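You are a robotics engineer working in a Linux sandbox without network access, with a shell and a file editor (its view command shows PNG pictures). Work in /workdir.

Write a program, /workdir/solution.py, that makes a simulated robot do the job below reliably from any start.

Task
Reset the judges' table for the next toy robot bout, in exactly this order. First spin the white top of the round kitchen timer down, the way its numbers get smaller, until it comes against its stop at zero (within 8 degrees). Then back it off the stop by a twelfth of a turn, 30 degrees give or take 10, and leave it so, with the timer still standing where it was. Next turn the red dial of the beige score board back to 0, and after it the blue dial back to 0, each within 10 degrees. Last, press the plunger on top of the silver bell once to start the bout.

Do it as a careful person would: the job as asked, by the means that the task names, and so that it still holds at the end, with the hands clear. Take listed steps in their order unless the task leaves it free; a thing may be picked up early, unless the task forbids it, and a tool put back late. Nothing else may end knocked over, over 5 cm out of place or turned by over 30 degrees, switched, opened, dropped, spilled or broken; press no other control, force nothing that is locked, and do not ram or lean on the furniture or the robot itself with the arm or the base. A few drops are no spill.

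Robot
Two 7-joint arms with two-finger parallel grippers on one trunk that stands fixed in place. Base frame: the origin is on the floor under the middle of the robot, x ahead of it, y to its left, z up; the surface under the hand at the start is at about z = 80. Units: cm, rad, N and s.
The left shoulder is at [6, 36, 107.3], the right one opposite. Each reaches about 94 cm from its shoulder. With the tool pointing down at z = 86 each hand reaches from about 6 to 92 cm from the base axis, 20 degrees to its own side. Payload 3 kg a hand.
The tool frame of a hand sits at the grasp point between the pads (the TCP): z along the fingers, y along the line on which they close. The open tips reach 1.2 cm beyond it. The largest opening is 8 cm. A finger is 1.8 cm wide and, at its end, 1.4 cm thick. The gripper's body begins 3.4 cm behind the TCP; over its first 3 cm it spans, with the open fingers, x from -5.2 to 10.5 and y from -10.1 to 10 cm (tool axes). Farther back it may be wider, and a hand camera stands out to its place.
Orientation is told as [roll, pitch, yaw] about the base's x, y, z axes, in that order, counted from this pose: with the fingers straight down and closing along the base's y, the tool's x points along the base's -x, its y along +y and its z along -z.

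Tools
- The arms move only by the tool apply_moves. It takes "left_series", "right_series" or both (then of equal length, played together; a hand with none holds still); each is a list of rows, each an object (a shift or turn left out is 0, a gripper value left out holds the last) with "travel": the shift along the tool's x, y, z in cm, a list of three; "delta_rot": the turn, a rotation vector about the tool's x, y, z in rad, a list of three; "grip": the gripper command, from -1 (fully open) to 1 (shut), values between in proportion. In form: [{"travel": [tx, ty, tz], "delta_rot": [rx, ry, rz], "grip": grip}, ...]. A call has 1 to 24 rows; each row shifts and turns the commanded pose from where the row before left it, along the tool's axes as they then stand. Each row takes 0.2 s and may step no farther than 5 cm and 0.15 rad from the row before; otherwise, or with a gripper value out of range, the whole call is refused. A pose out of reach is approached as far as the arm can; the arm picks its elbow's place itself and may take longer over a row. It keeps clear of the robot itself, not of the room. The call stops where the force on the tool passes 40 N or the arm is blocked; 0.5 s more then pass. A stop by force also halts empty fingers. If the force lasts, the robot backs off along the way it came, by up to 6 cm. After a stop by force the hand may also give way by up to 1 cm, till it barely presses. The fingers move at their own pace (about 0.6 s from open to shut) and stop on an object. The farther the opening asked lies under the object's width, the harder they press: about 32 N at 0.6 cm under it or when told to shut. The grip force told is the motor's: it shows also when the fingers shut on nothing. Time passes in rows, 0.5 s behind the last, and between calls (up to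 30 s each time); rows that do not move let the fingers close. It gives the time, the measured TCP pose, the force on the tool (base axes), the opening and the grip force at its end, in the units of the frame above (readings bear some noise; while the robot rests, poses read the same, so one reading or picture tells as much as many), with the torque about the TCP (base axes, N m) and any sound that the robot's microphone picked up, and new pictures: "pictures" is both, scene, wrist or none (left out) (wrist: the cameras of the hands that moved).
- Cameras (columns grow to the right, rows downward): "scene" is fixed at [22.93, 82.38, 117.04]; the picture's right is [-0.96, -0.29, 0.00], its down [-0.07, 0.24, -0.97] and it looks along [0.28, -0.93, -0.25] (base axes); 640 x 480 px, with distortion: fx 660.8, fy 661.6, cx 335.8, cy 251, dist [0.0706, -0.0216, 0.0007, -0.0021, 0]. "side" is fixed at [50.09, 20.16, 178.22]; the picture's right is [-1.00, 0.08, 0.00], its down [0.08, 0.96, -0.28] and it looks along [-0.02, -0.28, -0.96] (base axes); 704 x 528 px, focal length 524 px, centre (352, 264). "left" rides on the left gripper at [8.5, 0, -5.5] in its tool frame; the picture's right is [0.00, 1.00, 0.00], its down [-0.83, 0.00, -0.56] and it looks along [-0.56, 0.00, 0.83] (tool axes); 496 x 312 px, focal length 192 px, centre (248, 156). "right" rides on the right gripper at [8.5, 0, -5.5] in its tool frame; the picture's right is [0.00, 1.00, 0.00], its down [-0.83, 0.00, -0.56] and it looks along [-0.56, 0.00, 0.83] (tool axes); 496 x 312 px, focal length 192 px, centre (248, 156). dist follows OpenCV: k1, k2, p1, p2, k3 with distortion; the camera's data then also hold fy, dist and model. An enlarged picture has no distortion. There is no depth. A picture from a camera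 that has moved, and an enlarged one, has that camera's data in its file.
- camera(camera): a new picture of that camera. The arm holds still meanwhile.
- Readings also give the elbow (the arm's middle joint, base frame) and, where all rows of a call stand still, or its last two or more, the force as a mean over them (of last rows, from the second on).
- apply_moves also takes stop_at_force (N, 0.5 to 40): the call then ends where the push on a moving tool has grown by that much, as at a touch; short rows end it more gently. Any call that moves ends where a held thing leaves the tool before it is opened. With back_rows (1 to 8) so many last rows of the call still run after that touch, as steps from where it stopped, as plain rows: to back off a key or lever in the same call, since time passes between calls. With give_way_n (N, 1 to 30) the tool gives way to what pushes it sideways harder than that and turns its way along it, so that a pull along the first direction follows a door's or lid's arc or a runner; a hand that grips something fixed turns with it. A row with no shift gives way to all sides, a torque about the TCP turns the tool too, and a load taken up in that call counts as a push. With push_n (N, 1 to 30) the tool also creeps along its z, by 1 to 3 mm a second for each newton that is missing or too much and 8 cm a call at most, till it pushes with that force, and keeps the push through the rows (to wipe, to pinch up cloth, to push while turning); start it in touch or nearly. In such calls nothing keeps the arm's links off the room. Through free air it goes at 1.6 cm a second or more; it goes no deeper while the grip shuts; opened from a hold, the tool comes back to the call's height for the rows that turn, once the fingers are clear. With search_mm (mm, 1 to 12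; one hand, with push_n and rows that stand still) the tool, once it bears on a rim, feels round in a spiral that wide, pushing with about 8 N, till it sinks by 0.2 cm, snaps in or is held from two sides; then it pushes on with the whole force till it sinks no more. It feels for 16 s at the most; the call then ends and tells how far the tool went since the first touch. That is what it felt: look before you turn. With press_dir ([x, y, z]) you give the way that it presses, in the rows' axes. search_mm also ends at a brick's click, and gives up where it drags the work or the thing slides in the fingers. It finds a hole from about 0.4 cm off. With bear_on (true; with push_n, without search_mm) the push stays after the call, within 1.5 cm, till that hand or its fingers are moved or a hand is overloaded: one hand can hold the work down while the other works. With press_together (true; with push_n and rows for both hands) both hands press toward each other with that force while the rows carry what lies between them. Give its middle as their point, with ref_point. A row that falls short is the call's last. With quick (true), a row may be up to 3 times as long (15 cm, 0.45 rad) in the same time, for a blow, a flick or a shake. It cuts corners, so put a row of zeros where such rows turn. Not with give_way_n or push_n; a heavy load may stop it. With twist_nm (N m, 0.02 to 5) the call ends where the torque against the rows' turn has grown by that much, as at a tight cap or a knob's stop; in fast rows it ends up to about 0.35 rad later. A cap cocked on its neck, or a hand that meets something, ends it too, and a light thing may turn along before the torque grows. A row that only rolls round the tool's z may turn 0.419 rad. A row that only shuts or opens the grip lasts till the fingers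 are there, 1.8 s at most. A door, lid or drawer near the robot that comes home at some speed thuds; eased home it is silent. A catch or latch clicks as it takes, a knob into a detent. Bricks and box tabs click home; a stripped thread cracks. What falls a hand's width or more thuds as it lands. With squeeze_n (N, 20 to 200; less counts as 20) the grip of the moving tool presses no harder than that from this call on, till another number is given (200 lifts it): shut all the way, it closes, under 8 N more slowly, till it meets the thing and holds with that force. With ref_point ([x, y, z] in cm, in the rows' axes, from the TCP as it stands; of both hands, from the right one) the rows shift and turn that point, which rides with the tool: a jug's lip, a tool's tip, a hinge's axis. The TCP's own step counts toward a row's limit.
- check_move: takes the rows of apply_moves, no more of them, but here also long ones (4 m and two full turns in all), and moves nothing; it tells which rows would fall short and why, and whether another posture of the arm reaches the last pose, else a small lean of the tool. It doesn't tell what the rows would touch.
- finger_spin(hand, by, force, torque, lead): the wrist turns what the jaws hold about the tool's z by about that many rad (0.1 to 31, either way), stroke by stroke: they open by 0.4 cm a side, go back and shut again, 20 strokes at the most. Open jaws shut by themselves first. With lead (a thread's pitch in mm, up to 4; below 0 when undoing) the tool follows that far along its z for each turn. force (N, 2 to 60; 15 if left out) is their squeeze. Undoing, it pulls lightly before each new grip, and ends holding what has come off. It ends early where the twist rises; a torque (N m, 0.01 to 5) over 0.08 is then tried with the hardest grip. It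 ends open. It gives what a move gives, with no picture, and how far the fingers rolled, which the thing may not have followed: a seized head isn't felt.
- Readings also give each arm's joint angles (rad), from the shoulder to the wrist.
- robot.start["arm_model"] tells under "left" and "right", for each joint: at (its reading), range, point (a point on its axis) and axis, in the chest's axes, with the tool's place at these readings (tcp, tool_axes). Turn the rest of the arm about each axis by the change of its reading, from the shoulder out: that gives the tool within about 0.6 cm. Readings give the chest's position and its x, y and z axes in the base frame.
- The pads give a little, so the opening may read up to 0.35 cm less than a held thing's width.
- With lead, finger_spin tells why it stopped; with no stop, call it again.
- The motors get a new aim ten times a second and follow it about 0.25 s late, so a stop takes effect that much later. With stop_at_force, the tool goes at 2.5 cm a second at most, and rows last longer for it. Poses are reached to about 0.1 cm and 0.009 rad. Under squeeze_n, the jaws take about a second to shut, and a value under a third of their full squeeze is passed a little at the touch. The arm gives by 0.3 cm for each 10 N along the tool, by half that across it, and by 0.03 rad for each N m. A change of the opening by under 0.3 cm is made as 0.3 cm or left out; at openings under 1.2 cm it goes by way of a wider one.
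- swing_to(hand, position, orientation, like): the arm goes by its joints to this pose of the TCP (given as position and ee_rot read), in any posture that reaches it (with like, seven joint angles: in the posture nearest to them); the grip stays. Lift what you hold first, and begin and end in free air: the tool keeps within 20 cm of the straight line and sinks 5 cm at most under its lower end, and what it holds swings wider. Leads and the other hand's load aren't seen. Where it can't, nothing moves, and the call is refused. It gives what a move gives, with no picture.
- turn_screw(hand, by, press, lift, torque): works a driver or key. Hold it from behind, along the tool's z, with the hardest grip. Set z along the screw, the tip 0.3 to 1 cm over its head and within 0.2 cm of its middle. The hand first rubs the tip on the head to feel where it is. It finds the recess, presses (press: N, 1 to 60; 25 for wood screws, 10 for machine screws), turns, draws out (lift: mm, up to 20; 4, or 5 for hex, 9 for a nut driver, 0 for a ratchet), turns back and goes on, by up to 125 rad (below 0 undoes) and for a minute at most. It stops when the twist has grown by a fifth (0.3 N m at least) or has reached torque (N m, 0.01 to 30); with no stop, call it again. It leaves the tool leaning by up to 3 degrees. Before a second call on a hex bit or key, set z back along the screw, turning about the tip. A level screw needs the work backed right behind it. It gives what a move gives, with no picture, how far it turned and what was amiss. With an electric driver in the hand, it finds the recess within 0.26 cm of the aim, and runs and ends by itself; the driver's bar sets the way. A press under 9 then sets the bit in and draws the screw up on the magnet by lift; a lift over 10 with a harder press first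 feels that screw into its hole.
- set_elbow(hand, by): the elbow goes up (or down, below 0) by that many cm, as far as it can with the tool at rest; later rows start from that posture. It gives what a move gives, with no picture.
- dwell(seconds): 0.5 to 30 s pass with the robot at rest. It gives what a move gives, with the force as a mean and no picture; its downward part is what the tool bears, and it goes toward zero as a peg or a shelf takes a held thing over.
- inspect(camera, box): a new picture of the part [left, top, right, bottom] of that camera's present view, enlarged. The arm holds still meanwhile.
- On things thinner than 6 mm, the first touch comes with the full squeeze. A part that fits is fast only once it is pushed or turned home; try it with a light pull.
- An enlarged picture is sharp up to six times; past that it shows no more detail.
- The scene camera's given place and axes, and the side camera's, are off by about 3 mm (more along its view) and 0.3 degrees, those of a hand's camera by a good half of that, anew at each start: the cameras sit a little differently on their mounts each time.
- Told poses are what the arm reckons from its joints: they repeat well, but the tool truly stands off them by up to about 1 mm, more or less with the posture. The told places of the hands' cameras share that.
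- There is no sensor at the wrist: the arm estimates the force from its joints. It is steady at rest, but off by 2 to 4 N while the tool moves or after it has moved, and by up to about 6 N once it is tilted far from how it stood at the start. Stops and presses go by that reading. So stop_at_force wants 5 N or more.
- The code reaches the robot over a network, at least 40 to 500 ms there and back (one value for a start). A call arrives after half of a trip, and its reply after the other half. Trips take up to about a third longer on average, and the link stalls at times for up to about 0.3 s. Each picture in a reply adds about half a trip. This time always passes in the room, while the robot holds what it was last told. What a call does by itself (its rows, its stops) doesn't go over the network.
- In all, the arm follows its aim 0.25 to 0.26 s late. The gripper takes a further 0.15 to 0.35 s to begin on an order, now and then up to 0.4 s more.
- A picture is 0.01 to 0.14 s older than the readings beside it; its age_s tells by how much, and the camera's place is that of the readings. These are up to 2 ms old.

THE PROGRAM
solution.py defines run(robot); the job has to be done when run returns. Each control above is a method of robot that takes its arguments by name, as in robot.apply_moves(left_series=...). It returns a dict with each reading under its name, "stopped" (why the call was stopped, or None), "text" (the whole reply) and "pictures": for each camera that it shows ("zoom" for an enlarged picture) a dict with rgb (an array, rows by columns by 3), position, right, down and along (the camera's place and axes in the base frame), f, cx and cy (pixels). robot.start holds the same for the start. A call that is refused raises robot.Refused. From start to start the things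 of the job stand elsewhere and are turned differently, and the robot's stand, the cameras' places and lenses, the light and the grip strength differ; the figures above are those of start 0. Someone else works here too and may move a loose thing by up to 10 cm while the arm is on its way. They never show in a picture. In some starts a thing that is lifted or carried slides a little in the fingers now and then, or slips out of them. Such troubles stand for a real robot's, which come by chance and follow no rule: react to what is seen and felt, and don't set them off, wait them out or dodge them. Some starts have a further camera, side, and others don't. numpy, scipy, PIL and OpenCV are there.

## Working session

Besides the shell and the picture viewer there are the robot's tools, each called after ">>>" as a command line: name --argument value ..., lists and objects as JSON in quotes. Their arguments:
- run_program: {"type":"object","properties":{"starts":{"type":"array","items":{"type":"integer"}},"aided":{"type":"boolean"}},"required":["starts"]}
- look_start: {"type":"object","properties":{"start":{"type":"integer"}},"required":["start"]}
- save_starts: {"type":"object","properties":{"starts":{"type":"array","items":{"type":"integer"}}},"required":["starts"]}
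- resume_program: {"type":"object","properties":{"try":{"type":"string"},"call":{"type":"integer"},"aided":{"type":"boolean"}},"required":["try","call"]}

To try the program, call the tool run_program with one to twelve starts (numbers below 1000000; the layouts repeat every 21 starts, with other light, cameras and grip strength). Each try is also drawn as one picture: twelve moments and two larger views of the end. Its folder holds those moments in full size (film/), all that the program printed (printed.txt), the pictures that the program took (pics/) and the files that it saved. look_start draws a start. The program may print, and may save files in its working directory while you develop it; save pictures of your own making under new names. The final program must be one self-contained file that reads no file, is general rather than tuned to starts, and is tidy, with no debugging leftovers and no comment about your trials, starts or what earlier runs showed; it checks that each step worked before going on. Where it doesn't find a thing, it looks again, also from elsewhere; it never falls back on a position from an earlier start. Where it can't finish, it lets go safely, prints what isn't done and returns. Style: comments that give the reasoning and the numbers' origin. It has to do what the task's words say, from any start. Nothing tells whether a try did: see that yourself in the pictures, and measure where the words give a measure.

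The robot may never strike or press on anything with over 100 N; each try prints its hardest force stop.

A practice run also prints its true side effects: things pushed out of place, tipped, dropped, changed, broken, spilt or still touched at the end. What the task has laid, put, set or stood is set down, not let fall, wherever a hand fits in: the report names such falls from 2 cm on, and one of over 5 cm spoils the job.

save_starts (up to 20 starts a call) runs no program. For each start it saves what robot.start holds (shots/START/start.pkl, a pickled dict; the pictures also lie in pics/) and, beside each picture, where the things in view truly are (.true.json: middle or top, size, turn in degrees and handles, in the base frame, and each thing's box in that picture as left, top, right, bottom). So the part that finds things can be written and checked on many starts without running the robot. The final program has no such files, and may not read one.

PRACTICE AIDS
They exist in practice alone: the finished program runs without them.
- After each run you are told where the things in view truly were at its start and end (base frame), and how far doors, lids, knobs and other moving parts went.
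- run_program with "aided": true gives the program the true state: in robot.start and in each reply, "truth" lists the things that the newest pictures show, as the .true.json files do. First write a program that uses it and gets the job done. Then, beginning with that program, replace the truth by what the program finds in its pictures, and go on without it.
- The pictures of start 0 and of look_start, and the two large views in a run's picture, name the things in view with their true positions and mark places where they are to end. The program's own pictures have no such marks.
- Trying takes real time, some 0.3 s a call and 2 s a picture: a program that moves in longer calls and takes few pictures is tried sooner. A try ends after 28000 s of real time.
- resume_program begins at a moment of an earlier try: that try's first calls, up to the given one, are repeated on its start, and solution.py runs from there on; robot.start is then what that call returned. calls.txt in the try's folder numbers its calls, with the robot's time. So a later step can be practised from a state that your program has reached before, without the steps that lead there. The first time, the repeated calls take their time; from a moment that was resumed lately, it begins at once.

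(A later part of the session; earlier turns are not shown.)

```bash
cd /workdir && cat src/p2_vision.py
```

```text
# ---------------------------------------------------------------------------------------------
# Seeing
# ---------------------------------------------------------------------------------------------
# Colours are judged as shares of a pixel's sum, so that light and shadow do not matter.

def total(rgb):
    return rgb.sum(axis=-1) + 15.0      # the 15 keeps the grain of black pixels from counting


def whiteness(rgb):
    return np.log(rgb.min(axis=-1) + 10.0)


def redness(rgb):
    return (rgb[..., 0] - rgb[..., 1] - np.maximum(rgb[..., 1] - rgb[..., 2], 0)) / total(rgb)


def blueness(rgb):
    return (rgb[..., 2] - rgb[..., 0]) / total(rgb)


def goldness(rgb):
    return (np.minimum(rgb[..., 0], 1.3 * rgb[..., 1]) - rgb[..., 2]) / total(rgb)


# A round thing: the feature by which it stands out, the least contrast in it, the radius of the
# close picture taken of it, and its outline as (radius, z) pairs, the first of which is the plane
# where it is looked for. Sizes were measured in enlarged pictures. Of the timer this is the white
# top; of the bell, the bright patch in which its dome mirrors the room; of a dial, the knob.
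Round = namedtuple("Round", "name feature contrast frame profile")
TIMER = Round("timer", whiteness, 0.12, 4.6, ((3.15, TABLE + 5.0), (3.15, TABLE + 3.45), (2.5, TABLE + 6.1)))
BELL = Round("bell", whiteness, 0.12, 5.5, ((3.0, TABLE + 2.9),))
TROPHY = Round("trophy", goldness, 0.1, 6.5, ((3.15, TABLE + 10.5), (2.9, TABLE + 7.5)))
RED = Round("red dial", redness, 0.15, 3.5, ((1.1, TABLE + 2.2), (1.1, TABLE + 1.3)))
BLUE = Round("blue dial", blueness, 0.15, 3.5, ((1.1, TABLE + 2.2), (1.1, TABLE + 1.3)))


def spots(view, thing, centre, half, count=4):
    """Likely places of a round thing, best first: where it stands out against most sides."""
    radius, z = thing.profile[0]
    step = radius / 6
    xy, rgb = view.plan(centre, half + 2 * radius, z, step)
    values = thing.feature(cv2.GaussianBlur(rgb, (3, 3), 0))
    steps = []
    for way in direction(np.arange(0, 360, 22.5) * DEG) * radius / step:
        inner, outer = (np.roll(values, np.round(-k * way).astype(int), (0, 1)) for k in (0.6, 1.45))
        steps.append(np.nan_to_num(inner - outer))
    score = cv2.blur(np.percentile(steps, 25, axis=0), (3, 3))
    score[np.abs(xy - np.asarray(centre)[:2]).max(axis=-1) > half] = 0
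    peaks = (score == ndimage.maximum_filter(score, 13)) & (score > thing.contrast)
    return list(xy[peaks][np.argsort(-score[peaks])][:count])


def fit_outline(view, thing, centre):
    """Fits the thing's silhouette to the edges near centre.

    Returns the centre, how much larger than the model the outline is, and the share of the
    outline that lies on an edge.
    """
    radii, heights = np.array(thing.profile).T
    radii = radii * (view.eye[2] - heights[0]) / (view.eye[2] - heights)
    normals = direction(np.arange(0, 360, 5) * DEG)
    design = np.c_[normals, np.ones(len(normals))]
    size = radii[0]
    for reach in (0.4 * size, 0.25 * size, 0.12 * size):
        # Seen on one level plane each circle of the profile stays a circle; the silhouette is
        # made of whichever of them reaches farthest in a direction.
        circles = np.array([view.carry(centre, z, heights[0]) for z in heights])
        farthest = np.argmax(normals @ circles.T + radii, axis=1)
        offsets = np.arange(-reach, reach, 0.02)
        xy = circles[farthest, None] + (radii[farthest, None] + offsets)[..., None] * normals[:, None]
        values = thing.feature(view.colours(at_height(xy, heights[0])))
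        fall = np.nan_to_num(-ndimage.gaussian_filter1d(values, 3, axis=1, order=1, mode="nearest"))
        edges = offsets[fall.argmax(axis=1)]
        # A step of 1 smoothed over 3 samples falls by 0.13 a sample; blur takes some of that.
        sharp = fall.max(axis=1) > 0.06 * thing.contrast
        if sharp.mean() < 0.3:
            return centre, 0.0, 0.0
        weights = sharp * 1.0
        for scale in np.geomspace(reach, 0.06, 8):
            fit = np.linalg.lstsq(design * weights[:, None], edges * weights, rcond=None)[0]
            misfit = edges - design @ fit
            weights = sharp / (1 + (misfit / scale) ** 2)
        centre = centre + fit[:2]
    return centre, fit[2], np.mean(sharp & (np.abs(misfit) < 0.04 * size))


def mirrors(view, centre, z):
    """Whether a bright disc is full of fine detail: some 7 % on the bell, 1 % on the timer."""
    grey = view.plan(centre, 1.5, z, 0.04)[1].mean(axis=-1)
    detail = cv2.GaussianBlur(grey, (0, 0), 1.5) - cv2.GaussianBlur(grey, (0, 0), 6)
    return np.abs(detail).mean() / grey.mean() > 0.028


def recognise(view, thing, near):
    """The thing's xy if this close picture shows it within 1.5 cm of near, else None."""
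    radius, z = thing.profile[0]
    for spot in spots(view, thing, near, 1.5)[:1] + [near]:
        centre, oversize, share = fit_outline(view, thing, spot)
        if share > 0.6 and abs(oversize) < 0.12 * radius:
            if thing not in (TIMER, BELL) or mirrors(view, centre, z) == (thing is BELL):
                return centre
    return None


def read_scale(view, centre):
    """Azimuths of the timer's red mark and of its number 0; None for what this side does not show."""
    step = 0.5 * DEG
    aside = np.arange(-66 * DEG, 66 * DEG, step)
    azimuths = heading(view.eye[:2] - centre) + aside

    def unrolled(low, high):
        heights = TABLE + np.arange(low, high, 0.025)
        ring = centre + TIMER.profile[0][0] * direction(azimuths)
        return np.nan_to_num(view.colours(at_height(np.tile(ring, (len(heights), 1, 1)), heights[:, None])))

    # The mark is a red line on the brown base, just under the seam.
    red = ndimage.gaussian_filter1d(redness(unrolled(2.6, 3.2)).mean(axis=0), 2)
    peak = red.argmax()
    mark = azimuths[peak] if red[peak] - np.median(red) > 0.12 and abs(aside[peak]) < 56 * DEG else None

    # The numbers stand above the ticks, 60 degrees apart. All but 0 have two digits, so the 0
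    # is known by its width: its ink spreads by 2.3 degrees, that of the others by 4.3.
    grey = unrolled(4.45, 4.9).mean(axis=-1)
    ink = (1 - grey / (ndimage.grey_closing(grey, size=(1, 25)) + 1)).mean(axis=0)
    ink = np.maximum(ink - np.median(ink) - 0.02, 0)
    broad = ndimage.gaussian_filter1d(ink, 8)
    zero = None
    for peak in np.flatnonzero((broad == ndimage.maximum_filter1d(broad, 61)) & (broad > 0.03)):
        weights = ink * (np.abs(aside - aside[peak]) < 12 * DEG)
        middle = np.average(aside, weights=weights)
        spread = math.sqrt(np.average((aside - middle) ** 2, weights=weights))
        if abs(middle) < 52 * DEG and 1.5 * DEG < spread < 3.3 * DEG:
            zero = azimuths[0] - aside[0] + middle
    return mark, zero


def strongest_azimuth(values, azimuths, width):
    """Middle of the highest hump of values round a circle, and how far it stands above the rest."""
    values = np.nan_to_num(values - np.nanmedian(values))
    peak = ndimage.gaussian_filter1d(values, 2, mode="wrap").argmax()
    aside = wrap(azimuths - azimuths[peak])
    weights = np.maximum(values - values[peak] / 3, 0) * (np.abs(aside) < width)
    return azimuths[peak] + (aside @ weights) / (weights.sum() + 1e-9), values[peak]


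def read_pointer(view, dial, centre):
    """Azimuth of a score dial's pointer, or None: it lies between the knob and the printed digits."""
    azimuths = np.arange(0, 360, 2) * DEG
    xy = centre + np.linspace(1.5, 1.9, 9)[:, None, None] * direction(azimuths)
    azimuth, strength = strongest_azimuth(dial.feature(view.colours(at_height(xy, TABLE + 1.5))).mean(axis=0),
                                          azimuths, 25 * DEG)
    return azimuth if strength > dial.contrast else None


def read_handles(view, centre):
    """Azimuth of the line through the trophy's two handles, or None."""
    azimuths = np.arange(0, 360, 2) * DEG
    xy = centre + np.linspace(4.3, 4.9, 7)[:, None, None] * direction(azimuths)
    gold = goldness(view.colours(at_height(xy, TABLE + 8.5))).mean(axis=0)
    gold = ndimage.maximum_filter1d(gold, 3, mode="wrap")
    azimuth, strength = strongest_azimuth(np.minimum(gold, np.roll(gold, 90)), azimuths, 15 * DEG)
    return azimuth if strength > TROPHY.contrast / 2 else None


# One measurement of a thing's place: xy as found at height z, from a camera at eye on a tool with these axes.
Sighting = namedtuple("Sighting", "xy z eye axes")


def reconcile(sightings):
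    """Finds the camera's mounting error from sightings of one thing with the hand turned differently.

    A camera that sits off its told place shifts what it sees by an amount that turns with the
    hand. Returns the thing's xy, that error in tool axes and the largest disagreement left.
    """
    rows = []
    for sighting in sightings:
        slope = (sighting.xy - sighting.eye[:2]) / (sighting.z - sighting.eye[2])
        rows.append(np.c_[np.eye(2), -np.c_[np.eye(2), -slope] @ sighting.axes])
    design, seen = np.vstack(rows), np.concatenate([sighting.xy for sighting in sightings])
    # A sighting is good to about 0.04 and the mount to about 0.2: the ratio holds the error small.
    prior = np.c_[np.zeros((3, 2)), 0.2 * np.eye(3)]
    fit = np.linalg.lstsq(np.vstack([design, prior]), np.r_[seen, 0, 0, 0], rcond=None)[0]
    return fit[:2], fit[2:], np.abs(design @ fit - seen).max()
```

```bash
cd /workdir && cat src/p3_arm.py
```

```text
# ---------------------------------------------------------------------------------------------
# The arms
# ---------------------------------------------------------------------------------------------

def box_points(x, y, z):
    """Points at most 1 cm apart on the faces of a box."""
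    ticks = [np.linspace(lo, hi, math.ceil(hi - lo) + 1) for lo, hi in (x, y, z)]
    points = np.stack(np.meshgrid(*ticks), axis=-1).reshape(-1, 3)
    return points[((points == points.min(0)) | (points == points.max(0))).any(1)]


def finger_points(opening):
    """Both fingers in tool axes: 1.8 wide, 1.4 thick at the pad and 2.6 near the gripper's body."""
    face = opening / 2
    finger = np.vstack([box_points((-0.9, 0.9), (face, face + 1.4), (-0.8, 1.2)),
                        box_points((-1.0, 1.0), (face, face + 2.6), (-3.4, -0.8))])
    return np.vstack([finger, finger * [1, -1, 1]])


OPEN_FINGERS = finger_points(8.0)

# The rest of the hand in tool axes, measured in pictures of it.
HAND_POINTS = np.vstack([
    box_points((-2.0, 2.0), (-10.2, 10.2), (-11.0, -3.4)),              # gripper's body
    box_points((-5.3, -2.0), (-1.7, 1.7), (-8.5, -4.7)),                # plug on its back
    box_points((7.4, 11.0), (-1.3, 1.3), (-8.3, -5.0)),                 # camera
    box_points((2.0, 7.4), (-0.6, 0.6), (-9.5, -7.0)),                  # camera's bracket
    at_height(9.3 * direction(np.arange(0, 360, 8) * DEG), -11.5)])     # wrist with its handle


def above(pose):
    return pose._replace(position=at_height(pose.position[:2], max(pose.position[2], TRAVEL_Z)))


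def clearance(pose, points, columns):
    """Least distance between the hand (points in tool axes) and the columns; below 0 inside."""
    placed = pose.position + points @ tool_axes(pose.yaw, pose.pitch).T
    least = math.inf
    for column in columns:
        beside = np.linalg.norm(placed[:, :2] - column.xy, axis=1) - column.radius
        above = placed[:, 2] - column.top
        gaps = np.where((beside > 0) & (above > 0), np.hypot(beside, above), np.maximum(beside, above))
        least = min(least, gaps.min())
    return least


class Kinematics:
    """Tells which poses an arm reaches with room to spare in every joint.

    An arm that runs into a joint limit stalls and reports a force that is not there. The last
    joint gets the widest margin, as its angle depends on where the arm puts its elbow.
    """
    MARGIN = np.array([0.15, 0.15, 0.15, 0.15, 0.15, 0.15, 0.35])

    def __init__(self, start, hand):
        model, chest = start["arm_model"][hand], np.array(start["chest position"])
        self.home = np.array(model["at"])
        self.low, self.high = np.array(model["range"]).T
        self.points = np.array(model["point"]) + chest
        self.axes = np.array(model["axis"]) / np.linalg.norm(model["axis"], axis=1)[:, None]
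        self.tcp = np.array(model["tcp"]) + chest
        self.tool = Rotation.from_matrix(np.array(model["tool_axes"]).T).as_matrix()
        self.shoulder = self.points[0, :2]

    def azimuth(self, position):
        return heading(position[:2] - self.shoulder)

    def unwound(self, pose):
        """The same pose with its yaw in the one full turn that the last joint can cover."""
        middle = self.azimuth(pose.position) + (self.low[6] + self.high[6]) / 2 * np.sign(self.axes[6, 2])
        return pose._replace(yaw=middle + wrap(pose.yaw - middle))

    def forward(self, joints):
        """TCP, tool axes and Jacobian at these joint angles."""
        turns = Rotation.from_rotvec(self.axes * (joints - self.home)[:, None]).as_matrix()
        rotation, shift = np.eye(3), np.zeros(3)
        axes, points = np.empty((7, 3)), np.empty((7, 3))
        for k, turn in enumerate(turns):
            axes[k], points[k] = rotation @ self.axes[k], rotation @ self.points[k] + shift
            rotation = rotation @ turn
            shift = points[k] - rotation @ self.points[k]
        tcp = rotation @ self.tcp + shift
        return tcp, rotation @ self.tool, np.vstack([np.cross(axes, tcp - points).T, axes.T])

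    def reaches(self, pose):
        """Whether the pose (its yaw as it stands, not wrapped) is reached with the elbow up."""
        swing = self.azimuth(pose.position) - self.azimuth(self.tcp)
        seed = self.home.copy()
        seed[0] += swing * np.sign(self.axes[0, 2])
        seed[6] += (pose.yaw - heading(-self.tool[:, 0]) - swing) * np.sign(self.axes[6, 2])
        # Damped Newton steps; a rad of turn weighs like 30 cm, the length of the arm's links.
        weight = np.array([1, 1, 1, 30, 30, 30.0])
        joints, wanted = seed, tool_axes(pose.yaw, pose.pitch)
        for _ in range(15):
            tcp, axes, jacobian = self.forward(joints)
            error = weight * np.r_[pose.position - tcp, Rotation.from_matrix(wanted @ axes.T).as_rotvec()]
            if np.abs(error).max() < 0.1:
                bent = joints[3] > 0.8     # a nearly straight arm is singular
                return bent and np.all((joints > self.low + self.MARGIN) & (joints < self.high - self.MARGIN))
            jacobian = jacobian * weight[:, None]
            step = jacobian.T @ np.linalg.solve(jacobian @ jacobian.T + np.eye(6), error)
            joints = joints + step / max(1.0, np.abs(step).max() / 0.5)
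        return False


class Arm:
    """One arm with its gripper and its camera."""
    ROW_CM, ROW_RAD, CALL_ROWS = 4.5, 0.145, 24     # just inside the limits of apply_moves

    def __init__(self, robot, hand):
        self.robot, self.hand = robot, hand
        self.readings = robot.start
        self.kinematics = Kinematics(robot.start, hand)
        view = View(robot.start["pictures"][hand])
        self.camera_place = self.axes.T @ (view.eye - self.position)
        self.camera_axes = view.axes @ self.axes
        self.lens = view.focal, view.middle, np.array(view.rgb.shape[1::-1])
        self.camera_error = np.zeros(3)     # in tool axes; see calibrate

    def read(self, name):
        return self.readings[f"{self.hand}_{name}"]

    @property
    def position(self):
        return np.array(self.read("position"), float)

    @property
    def axes(self):
        roll, pitch, yaw = self.read("ee_rot")
        return tool_axes(yaw, pitch, roll)

    @property
    def pose(self):
        _, pitch, yaw = self.read("ee_rot")
        return self.kinematics.unwound(Pose(self.position, yaw, pitch))

    # -- moving --

    def play(self, rows, **options):
        """Runs rows, in as many calls as it takes; returns why they were stopped, or None."""
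        for first in range(0, len(rows), self.CALL_ROWS):
            series = {f"{self.hand}_series": rows[first:first + self.CALL_ROWS]}
            self.readings = self.robot.apply_moves(**series, **options)
            if self.readings["stopped"]:
                return self.readings["stopped"]
        return None

    def shift_row(self, shift):
        """A row that shifts the tool by a vector of the base frame."""
        return {"travel": (self.axes.T @ shift).tolist()}

    @staticmethod
    def grip_row(opening):
        return {"grip": 1 - opening / 4}     # -1 is the full 8 cm, 1 is shut

    def line(self, start, end, bulge=0.0):
        """Poses one row apart from start to end, bowed away from the shoulder by bulge.

        A way that is bowed inward is so for want of reach: the hand also stands upright on it.
        """
        upright = 1.0 if bulge < 0 else 0.0
        length = np.linalg.norm(end.position - start.position) + math.pi * abs(bulge)
        lean = abs(end.pitch - start.pitch) + upright * math.pi * max(abs(start.pitch), abs(end.pitch))
        turn = math.hypot(end.yaw - start.yaw, lean)
        count = math.ceil(max(length / self.ROW_CM, turn / self.ROW_RAD) - 1e-3)
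        outward = at_height(direction(self.kinematics.azimuth((start.position + end.position) / 2)), 0)
        poses = []
        for s in np.linspace(0, 1, count + 1)[1:]:
            position, yaw, pitch = (a + s * (b - a) for a, b in zip(start, end))
            bow = math.sin(math.pi * s)
            poses.append(Pose(position + bow * bulge * outward, yaw, pitch * (1 - bow * upright)))
        return poses

    def rows_through(self, poses):
        rows, position, axes = [], self.position, self.axes
        for pose in poses:
            after = tool_axes(pose.yaw, pose.pitch)
            rows.append({"travel": (axes.T @ (pose.position - position)).tolist(),
                         "delta_rot": Rotation.from_matrix(axes.T @ after).as_rotvec().tolist()})
            position, axes = pose.position, after
        return rows

    def go(self, pose, opening=8.0):
        """Rises to the travel height if need be, and moves to a pose at or above that height."""
        start = self.pose
        rise = self.line(start, above(start))
        # The straight way may pass too near the shoulder or too far from it: then bow it.
        ways = [self.line(above(start), self.kinematics.unwound(pose), bulge) for bulge in (0, 6, -6, 12, -12, 18)]
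        way = next((w for w in ways if all(map(self.kinematics.reaches, w[1:-1:2]))), ways[0])
        rows = self.rows_through(rise + way)
        # The last row stands still, so that the arm is at rest for a picture.
        rows += [{}]
        rows[len(rise)].update(self.grip_row(opening))
        stopped = self.play(rows)
        if stopped or np.linalg.norm(self.position - pose.position) > 1.0:
            raise Trouble(f"the {self.hand} arm did not get where it was sent ({stopped})")

    def lower(self, position):
        """Goes down to a position from above it, and stops at the first touch."""
        start = self.pose
        # 10 N is clear of the 2 to 4 N by which the force reading wanders in motion.
        stopped = self.play(self.rows_through(self.line(start, start._replace(position=position))), stop_at_force=10)
        if stopped or np.linalg.norm(self.position - position) > 0.5:
            raise Trouble(f"the {self.hand} hand was held up on its way down ({stopped})")

    def grip(self, width, squeeze):
        self.play([self.grip_row(0.0), {}, {}], squeeze_n=squeeze)
        if not width - 0.6 < self.read("opening") < width + 0.4:
            raise Trouble(f"the fingers closed to {self.read('opening')} cm instead of {width} cm")

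    def bear_down(self, force):
        """Pushes what the hand holds onto the table; returns the force that was reached."""
        unloaded, height, borne = self.read("mean force")[2], self.position[2], 0.0
        for most in (0.6 * force, force, force):
            # The arm gives by 0.03 cm for each N: a little less than that never overshoots.
            step = 0.027 * min(force - borne, most)
            if self.play([self.shift_row([0, 0, -step / 2])] * 2 + [{}, {}]):
                raise Trouble("pressing down was stopped")
            borne = self.read("mean force")[2] - unloaded
            # Once the fingers begin to slide, they bear all that they can.
            if borne > force - 3 or height - self.position[2] > 0.25:
                break
        return borne

    def spin(self, turn, pace, **options):
        """Turns the hand about the vertical through the TCP, by up to pace in each row."""
        count = math.ceil(abs(turn) / pace)
        return self.play([{"delta_rot": (self.axes.T @ [0, 0, turn / count]).tolist()}] * count, **options)

    def let_go(self, opening, borne=0.0):
        """Takes most of the push off, so that the fingers do not snap down, and opens them."""
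        self.play([self.shift_row([0, 0, 0.024 * borne]), {}, self.grip_row(opening)])

    def plan_sweep(self, point, opening, turns, yaws, columns):
        """Poses for a grip at point and a turn about the vertical, clear of the columns.

        turns are the turns that would do, best first; yaws are (cost, yaw) pairs to begin from.
        Leaning the hand helps past a tall neighbour and near the shoulder. Its range keeps the
        camera and the plug 1 cm higher than the grip, and so above all low things on the table.
        """
        hand = np.vstack([HAND_POINTS, finger_points(opening)])
        columns = [c for c in columns if np.linalg.norm(c.xy - point[:2]) < c.radius + 18]
        starts = []
        for (cost, yaw), pitch in itertools.product(yaws, (0.0, 0.15, -0.15, 0.3, -0.3, 0.42, 0.55)):
            # Leaning lowers a corner of the finger tips, which are 1.2 long and 0.9 to each side.
            dip = 1.2 * math.cos(pitch) + 0.9 * abs(math.sin(pitch)) - 1.2
            start = self.kinematics.unwound(Pose(point + [0, 0, dip], yaw, pitch))
            starts.append((cost + 6 * abs(pitch) + 0.3 * abs(start.yaw - self.pose.yaw), start))
        starts.sort(key=lambda entry: entry[0])
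        for room, turn, (_, start) in itertools.product((2.0, 1.4, 1.0, 0.6), turns, starts):
            steps = np.linspace(0, turn, math.ceil(abs(turn) / (5 * DEG)) + 1)
            sweep = [start._replace(yaw=start.yaw + step) for step in steps]
            if all(clearance(pose, hand, columns) > room for pose in sweep):
                if all(map(self.kinematics.reaches, sweep[::3] + [sweep[-1], above(start), above(sweep[-1])])):
                    return sweep
        raise Trouble(f"there is no room for the {self.hand} hand at {np.round(point)}")

    # -- looking --

    def look(self, point=None, radius=0.0):
        """A picture enlarged to show radius cm around a point, or else the whole view."""
        focal, middle, size = self.lens
        box = np.r_[0, 0, size]
        if point is not None:
            seen = self.camera_axes @ (self.axes.T @ (point - self.position) - self.camera_place)
            pixel = (middle + focal * seen[:2] / seen[2]).clip(10, size - 10)
            half = focal * radius * np.linalg.norm(seen) / seen[2] ** 2
            box = np.r_[np.maximum(pixel - half, 0), np.minimum(pixel + half, size)]
        reply = self.robot.inspect(camera=self.hand, box=[int(round(edge)) for edge in box])
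        return View(reply["pictures"]["zoom"], self.axes @ self.camera_error)

    def shows(self, pose, point, radius):
        """Whether a ball is wholly in the picture from this pose, and clear of the open fingers."""
        focal, middle, _ = self.lens
        toward = tool_axes(pose.yaw, pose.pitch).T @ (point - pose.position) - self.camera_place
        seen = self.camera_axes @ toward
        spread = math.asin(min(1.0, radius / np.linalg.norm(toward)))
        inside = np.abs(np.arctan2(seen[:2], seen[2])) + spread < np.arctan(middle / focal)
        fingers = OPEN_FINGERS - self.camera_place
        nearest = (fingers @ toward / np.linalg.norm(fingers, axis=1)).max() / np.linalg.norm(toward)
        return inside.all() and nearest < math.cos(spread)

    def viewpoint(self, point, radius, azimuth, slant, distance):
        """A pose from which the camera sees a ball, as nearly as possible from the given side.

        slant is the angle between the line of sight and the vertical. The costs below put the
        side of the camera first, then its slant and distance, and the hand's own posture last.
        """
        options = sorted(itertools.product(
            [(0, 0), (2, 20), (2, -20), (5, 40), (5, -40)],
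            [(0, 1.0, 1.0), (1.5, 0.8, 1.25), (3, 0.7, 1.6)],
            [(0, 0), (0.6, 30), (0.6, -30), (1.2, 60), (1.2, -60), (1.8, 90), (1.8, -90)],
            [(0, 0.0), (0.3, 0.25), (0.3, -0.25), (0.8, 0.5), (0.8, -0.5)]),
            key=lambda option: sum(part[0] for part in option))
        for (_, aside), (_, steeper, farther), (_, twist), (_, lean) in options:
            side, tilt = azimuth + aside * DEG, slant * steeper
            eye = point + distance * farther * at_height(direction(side) * math.sin(tilt), math.cos(tilt))
            yaw, pitch = side + math.pi + twist * DEG, CAMERA_DOWN - tilt + lean
            position = eye - tool_axes(yaw, pitch) @ self.camera_place
            pose = self.kinematics.unwound(Pose(position, yaw, pitch))
            # Outside this range of pitch the camera or the wrist would hang below the fingers.
            if (position[2] >= TRAVEL_Z and -0.5 <= pitch <= 0.9
                    and self.shows(pose, point, radius) and self.kinematics.reaches(pose)):
                return pose
        raise Trouble(f"the {self.hand} camera cannot be brought to look at {np.round(point)}")
```

```bash
cd /workdir && cat src/p4_job.py; cat dev/wrap.py dev/rec.py
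```

```text
# ---------------------------------------------------------------------------------------------
# The job
# ---------------------------------------------------------------------------------------------

# Places that the survey looks down on, one after another, till it has found everything. Each
# picture covers about 50 by 90 cm; they overlap, since the fingers hide two corners of each.
SURVEY = [(58, -10), (46, 24), (64, 12), (70, -18), (42, 42), (42, -20), (44, 4), (66, 34)]

# The timer runs down by itself, by 0.1 degrees a second. Left near the upper end of the 20 to 40
# degrees that are asked, it is near their middle when the rest of the job, a minute, is done.
RUN_DOWN = 0.1 * DEG
BACK_OFF, BACK_OFF_RANGE = 35 * DEG, (30 * DEG, 38 * DEG)

ANY_YAW = [(0.0, yaw * DEG) for yaw in range(0, 360, 10)]


class Lost(Trouble):
    """A thing is not where it was last seen."""

    def __init__(self, thing):
        super().__init__(f"the {thing.name} is no longer where it was seen")
        self.thing = thing


class Job:
    def __init__(self, robot):
        self.arms = {hand: Arm(robot, hand) for hand in ("left", "right")}
        self.places = {}        # thing -> xy where it was last seen
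        self.handles = None     # azimuth of the trophy's handles, once known
        self.mark = None        # azimuth of the timer's red mark, once known
        self.reading = None     # what the timer showed, as long as nothing has touched it since
        self.timer_left = None  # its reading and the time when it was left backed off
        self.rung = False

    # -- arms --

    def park(self, arm):
        """Puts a hand high up on its own side, out of the other one's way."""
        rest = Pose(at_height(arm.kinematics.shoulder * [1, 1.28] + [42, 0], TABLE + 30), 0.0, 0.0)
        if np.linalg.norm(arm.position - rest.position) > 2:
            arm.go(rest)

    def arm_at(self, xy):
        """The arm on the side of that place, after the other one has made room."""
        mine, other = ("left", "right") if xy[1] >= 0 else ("right", "left")
        self.park(self.arms[other])
        return self.arms[mine]

    def withdraw(self):
        """Lets go of whatever a lowered hand may hold, and lifts it straight up."""
        for arm in self.arms.values():
            if arm.position[2] < TRAVEL_Z - 1:
                opening = min(8.0, arm.read("opening") + 1.7)
                arm.let_go(opening, max(arm.read("ft_force")[2], 0.0))
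                arm.go(above(arm.pose), opening)

    # -- finding --

    @staticmethod
    def look_down(arm, xy, z, radius, distance):
        """Brings the camera over a point, on the side of the arm's shoulder if it can."""
        azimuth = arm.kinematics.azimuth(np.asarray(xy)) + math.pi
        arm.go(arm.viewpoint(at_height(xy, z), radius, azimuth, 8 * DEG, distance))

    def search(self, things, first=()):
        """Looks from one place after another till all of these things are found."""
        for thing in things:
            self.places.pop(thing, None)
        for place in list(first) + SURVEY:
            missing = [thing for thing in things if thing not in self.places]
            if not missing:
                break
            arm = self.arm_at(place)
            self.look_down(arm, place, TABLE, 0.0, 37)
            wide = arm.look()
            for thing in missing:
                for spot in spots(wide, thing, place, 32):
                    close = arm.look(at_height(spot, thing.profile[0][1]), thing.frame + 1)
                    centre = recognise(close, thing, spot)
                    if centre is not None and (thing not in (RED, BLUE) or read_pointer(close, thing, centre) is not None):
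                        self.places[thing] = centre
                        break
        # The trophy is only something to keep away from: the job can do without it.
        missing = [thing.name for thing in things if thing not in self.places and thing is not TROPHY]
        if missing:
            raise Trouble("not found: " + ", ".join(missing))

    def sight(self, arm, thing):
        """A close picture of a thing from where the hand is, and the sighting made in it."""
        z = thing.profile[0][1]
        view = arm.look(at_height(self.places[thing], z), thing.frame)
        centre = recognise(view, thing, self.places[thing])
        if centre is None:
            raise Lost(thing)
        return view, Sighting(centre, z, view.eye, arm.axes)

    def calibrate(self, arm, sightings):
        """Places things (thing -> its sightings) and takes out the camera's mounting error."""
        errors = []
        for thing, seen in sightings.items():
            self.places[thing], error, disagreement = reconcile(seen)
            if disagreement > 0.25:
                raise Lost(thing)
            errors.append(error)
        arm.camera_error += np.mean(errors, axis=0)

    def obstacles(self, arm, work):
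        """The tall things round the one worked on; a trophy that may matter is looked at anew."""
        # It matters within the hand's 11 cm and its own 5, plus the 10 that someone may move it.
        if TROPHY in self.places and np.linalg.norm(self.places[TROPHY] - self.places[work]) < 27:
            self.look_down(arm, self.places[TROPHY], TABLE + 9, 5.5, 22)
            view, sighting = self.sight(arm, TROPHY)
            self.places[TROPHY], self.handles = sighting.xy, read_handles(view, sighting.xy)
        columns = [Column(self.places[thing], radius, TABLE + height)
                   for thing, radius, height in ((TIMER, 3.2, 6.1), (BELL, 3.7, 6.4)) if thing is not work]
        if TROPHY in self.places:
            # A cup of radius 3.2 with two thin handles that end 5.2 from its middle.
            cup = self.places[TROPHY]
            columns.append(Column(cup, 3.2, TABLE + 10.5))
            if self.handles is None:
                columns.append(Column(cup, 5.2, TABLE + 9.7))
            else:
                columns += [Column(cup + out * direction(self.handles), 0.4, TABLE + 9.7)
                            for out in (-4.8, -4.2, -3.6, 3.6, 4.2, 4.8)]
        return columns

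    def hover(self, arm, thing, pose, opening):
        """Goes above a pose and makes sure, last thing before going down, that the thing is there."""
        arm.go(above(pose), opening)
        if np.linalg.norm(self.sight(arm, thing)[1].xy - self.places[thing]) > 0.6:
            raise Lost(thing)

    def survey(self):
        self.search([RED, BLUE, BELL, TIMER, TROPHY])
        # The knobs are fixed, so the grip has to be true to a millimetre: look at them twice,
        # with the hand turned half round in between.
        middle = (self.places[RED] + self.places[BLUE]) / 2
        arm = self.arm_at(middle)
        sightings = {RED: [], BLUE: []}
        for side in (0, math.pi):
            arm.go(arm.viewpoint(at_height(middle, TABLE + 2), 7, arm.kinematics.azimuth(middle) + side, 0, 23))
            for dial, seen in sightings.items():
                seen.append(self.sight(arm, dial)[1])
        self.calibrate(arm, sightings)
        if abs(np.linalg.norm(self.places[RED] - self.places[BLUE]) - 9.1) > 2:
            raise Trouble("the red and the blue knob that were found are not on one score board")

    # -- the timer --

    def read_timer(self, arm):
        """How far the timer is from its stop: the angle from its 0 to the red mark."""
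        if self.reading is not None:
            return self.reading
        # Each view reads 52 degrees to either side. Four go all round, and none of them needs
        # the hand between the timer and the shoulder, where the elbow has no room.
        outward = arm.kinematics.azimuth(self.places[TIMER])
        sides = [outward + side * DEG for side in (-135, -45, 45, 135)]
        if arm.hand == "left":
            sides = sides[1:] + sides[:1]
        else:
            sides = sides[2::-1] + sides[3:]
        if self.mark is not None:
            sides.insert(0, self.mark - BACK_OFF / 2)
        mark, zero, sightings = None, None, []
        for side in sides + [side + 45 * DEG for side in sides]:
            arm.go(arm.viewpoint(at_height(self.places[TIMER], TABLE + 4.5), 4, side, 45 * DEG, 23))
            view, sighting = self.sight(arm, TIMER)
            self.places[TIMER] = sighting.xy
            sightings.append(sighting)
            new_mark, new_zero = read_scale(view, sighting.xy)
            mark, zero = mark if new_mark is None else new_mark, zero if new_zero is None else new_zero
            # The first reading takes at least three views, to calibrate the camera as well.
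            if mark is not None and zero is not None and (self.mark is not None or len(sightings) >= 3):
                if len(sightings) > 1:
                    self.calibrate(arm, {TIMER: sightings})
                # The top turns through 355 degrees; what is left of the circle is a misread 0.
                self.mark, self.reading = mark, (mark - zero + 4 * DEG) % (2 * math.pi) - 4 * DEG
                print(f"The timer shows {self.reading / DEG:.1f} degrees.")
                return self.reading
        raise Trouble("the timer's scale cannot be read")

    def twist_timer(self, arm, turn):
        """One stroke on the timer's top, by that turn or as much of it as there is room for."""
        # The pads' give and the creep of the base take some 2 degrees and 1.5 % of a stroke.
        turn = 1.015 * turn + math.copysign(2 * DEG, turn)
        columns = self.obstacles(arm, TIMER)
        # The finger tips, 1.2 below the TCP, stay 0.75 above the seam and take the top alone.
        sweep = arm.plan_sweep(at_height(self.places[TIMER], TABLE + 5.35), 8.0,
                               [turn, turn / 2, turn / 3], ANY_YAW, columns)
        self.hover(arm, TIMER, sweep[0], 8.0)
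        self.reading = None
        arm.lower(sweep[0].position)
        # The timer stands loose and would turn along. Pressed onto the table, its base holds;
        # a light grip and a brisk turn let it creep least.
        arm.grip(6.3, 25)
        borne = arm.bear_down(27)
        stopped = arm.spin(sweep[-1].yaw - sweep[0].yaw, arm.ROW_RAD)
        if stopped:
            raise Trouble(f"turning the timer was stopped ({stopped})")
        arm.let_go(8.0, borne)

    def turn_timer_down(self):
        arm = self.arm_at(self.places[TIMER])
        for _ in range(8):
            reading = self.read_timer(arm)
            if reading < 3 * DEG:
                return
            # The numbers grow counter-clockwise, so that is the way that brings 0 to the mark.
            # 3 degrees more bring it surely against the stop, where the base merely follows.
            self.twist_timer(arm, reading + 3 * DEG)
        raise Trouble("the timer does not come to its stop")

    def back_timer_off(self):
        arm = self.arm_at(self.places[TIMER])
        for _ in range(6):
            reading = self.read_timer(arm)
            if BACK_OFF_RANGE[0] < reading < BACK_OFF_RANGE[1]:
                self.timer_left = reading, arm.readings["time_s"]
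                return
            self.twist_timer(arm, reading - BACK_OFF)
        raise Trouble("the timer cannot be set to a twelfth of a turn")

    # -- the score board --

    def zero_dial(self, dial):
        arm = self.arm_at((self.places[RED] + self.places[BLUE]) / 2)
        # The digits stand 40 degrees apart, clockwise from 0 to 5, and the 0 lies 10 degrees
        # counter-clockwise of the way from the blue knob to the red one.
        zero = heading(self.places[RED] - self.places[BLUE]) + 10 * DEG
        columns = self.obstacles(arm, dial)
        for _ in range(6):
            self.look_down(arm, self.places[dial], TABLE + 2, 3, 23)
            view, sighting = self.sight(arm, dial)
            pointer = read_pointer(view, dial, sighting.xy)
            if pointer is None:
                raise Trouble(f"the pointer of the {dial.name} cannot be seen")
            turn = (zero - pointer + 80 * DEG) % (2 * math.pi) - 80 * DEG
            print(f"The {dial.name} is {turn / DEG:.1f} degrees from 0.")
            if abs(turn) < 6 * DEG:
                return
            # The pads close across the pointer; up to 30 degrees off that they still miss it.
            yaws = [(abs(skew) / 15, pointer + (skew + flip) * DEG) for skew in range(-30, 31, 10) for flip in (0, 180)]
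            # The finger tips end 0.35 above the board, which is 1.2 thick.
            sweep = arm.plan_sweep(at_height(self.places[dial], TABLE + 2.75), 4.0,
                                   [turn, min(turn, 40 * DEG)], yaws, columns)
            self.hover(arm, dial, sweep[0], 4.0)
            arm.lower(sweep[0].position)
            arm.grip(2.3, 20)
            # The detents take less than 0.15 N m: much more than that is the dial's stop.
            arm.spin(sweep[-1].yaw - sweep[0].yaw, 0.12, twist_nm=0.4)
            arm.let_go(4.0)
        raise Trouble(f"the {dial.name} does not come to 0")

    # -- the bell --

    def ring_bell(self):
        if self.rung:
            return
        arm = self.arm_at(self.places[BELL])
        columns = self.obstacles(arm, BELL)
        self.look_down(arm, self.places[BELL], TABLE + 3, 4.5, 22)
        self.places[BELL] = self.sight(arm, BELL)[1].xy
        # The plunger's top is 6.4 high and it travels 0.6: the shut finger tips are sent 0.25
        # farther than that, which the arm's own give turns into some 8 N.
        bottom = arm.plan_sweep(at_height(self.places[BELL], TABLE + 6.4 - 0.6 - 0.25 + 1.25), 0.0,
                                [0.0], ANY_YAW, columns)[0]
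        self.hover(arm, BELL, bottom, 0.0)
        arm.lower(bottom.position + [0, 0, 1.6])
        unloaded = arm.read("ft_force")[2]
        arm.play([arm.shift_row([0, 0, -0.4])] * 4, stop_at_force=15)
        self.rung = bool(arm.readings.get("heard")) or arm.read("ft_force")[2] - unloaded > 6
        arm.go(above(arm.pose), 0.0)
        if not self.rung:
            raise Trouble("the bell's plunger was not felt or heard to go down")

    def finish(self):
        for arm in self.arms.values():
            self.park(arm)
        reading, since = self.timer_left
        reading -= RUN_DOWN * (max(arm.readings["time_s"] for arm in self.arms.values()) - since)
        if reading < 20 * DEG:
            print(f"Not done: the timer has run down to about {reading / DEG:.0f} degrees meanwhile.")
        else:
            print(f"The table is reset and the bell is rung; the timer is at about {reading / DEG:.0f} degrees.")

    # -- all of it --

    def persevere(self, step):
        """Runs a step. Each step begins by looking, so after trouble it can simply begin again."""
        for tries_left in (3, 2, 1, 0):
            try:
                return step()
            except Trouble as trouble:
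                if not tries_left:
                    raise
                print(f"Looking again: {trouble}.")
                self.withdraw()
                if isinstance(trouble, Lost):
                    self.mark = self.reading = self.handles = None
                    self.search([trouble.thing], first=[self.places[trouble.thing]])


def run(robot):
    job = Job(robot)
    steps = [("finding the things", job.survey),
             ("turning the timer down to its stop", job.turn_timer_down),
             ("backing the timer off", job.back_timer_off),
             ("turning the red dial to 0", lambda: job.zero_dial(RED)),
             ("turning the blue dial to 0", lambda: job.zero_dial(BLUE)),
             ("pressing the bell", job.ring_bell),
             ("taking the hands away", job.finish)]
    for done, (_, step) in enumerate(steps):
        try:
            job.persevere(step)
        except (Trouble, robot.Refused) as trouble:
            # The order is part of the job, so the later steps are left as well.
            print(f"Stopped: {trouble}. Not done: {'; '.join(name for name, _ in steps[done:])}.")
            job.withdraw()
            return

_run=run; _print=print
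def run(robot):
    global print
    r=Rec(robot)
    def print(*a):
        t=r.truth; tm=t.get('kitchen timer',{})
        _print(*a,f"[t={r.last['time_s']} dial={t.get('dial',{}).get('now')} yaw={tm.get('yaw')}]" if t else f"[t={r.last['time_s']}]")
    def spy(name,fmt):
        f=getattr(Arm,name)
        def g(self,*a,**k):
            out=f(self,*a,**k); _print('   ',name,fmt(self,a,out)); return out
        setattr(Arm,name,g)
    spy('bear_down',lambda s,a,o:f"{o:.0f} z{s.position[2]} grip {s.read('grip_force')} open {s.read('opening')}")
    spy('spin',lambda s,a,o:f"{a[0]/DEG:.0f} pitch {s.pose.pitch:.2f} {o} F{s.read('ft_force')[2]} z{s.position[2]} {s.readings.get('heard')}")
    f=Arm.play
    def play(self,rows,**k):
        o=f(self,rows,**k)
        if k.get('stop_at_force')==15: _print('    bell',o,self.position[2],self.read('ft_force'),repr(self.readings.get('heard')))
        return o
    Arm.play=play
    try: _run(r)
    finally: r.save()

import pickle
class Rec:
    """Development proxy: keeps truth and pictures."""
    def __init__(s,robot):
        s.robot=robot; s.start=robot.start; s.Refused=robot.Refused; s.truth={}; s.log=[]; s.tag=''; s.last=robot.start; s.note(robot.start,'start',{})
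    def note(s,r,name,kw):
        t=r.get('truth') or []
        if isinstance(t,dict): t=t.get('things',[])
        for x in t: s.truth[x['name']]=x
        if 'left_position' in r: s.last=r
        for k,p in (r.get('pictures') or {}).items():
            if name!='start': s.log.append(dict(tag=s.tag,cam=kw.get('camera'),pic=p,truth=dict(s.truth),t=s.last['time_s'],state={k:v for k,v in s.last.items() if k.startswith(('left_','right_'))}))
        return r
    def __getattr__(s,n):
        f=getattr(s.robot,n)
        return lambda **kw: s.note(f(**kw),n,kw)
    def save(s): pickle.dump(s.log,open('log.pkl','wb'))
```

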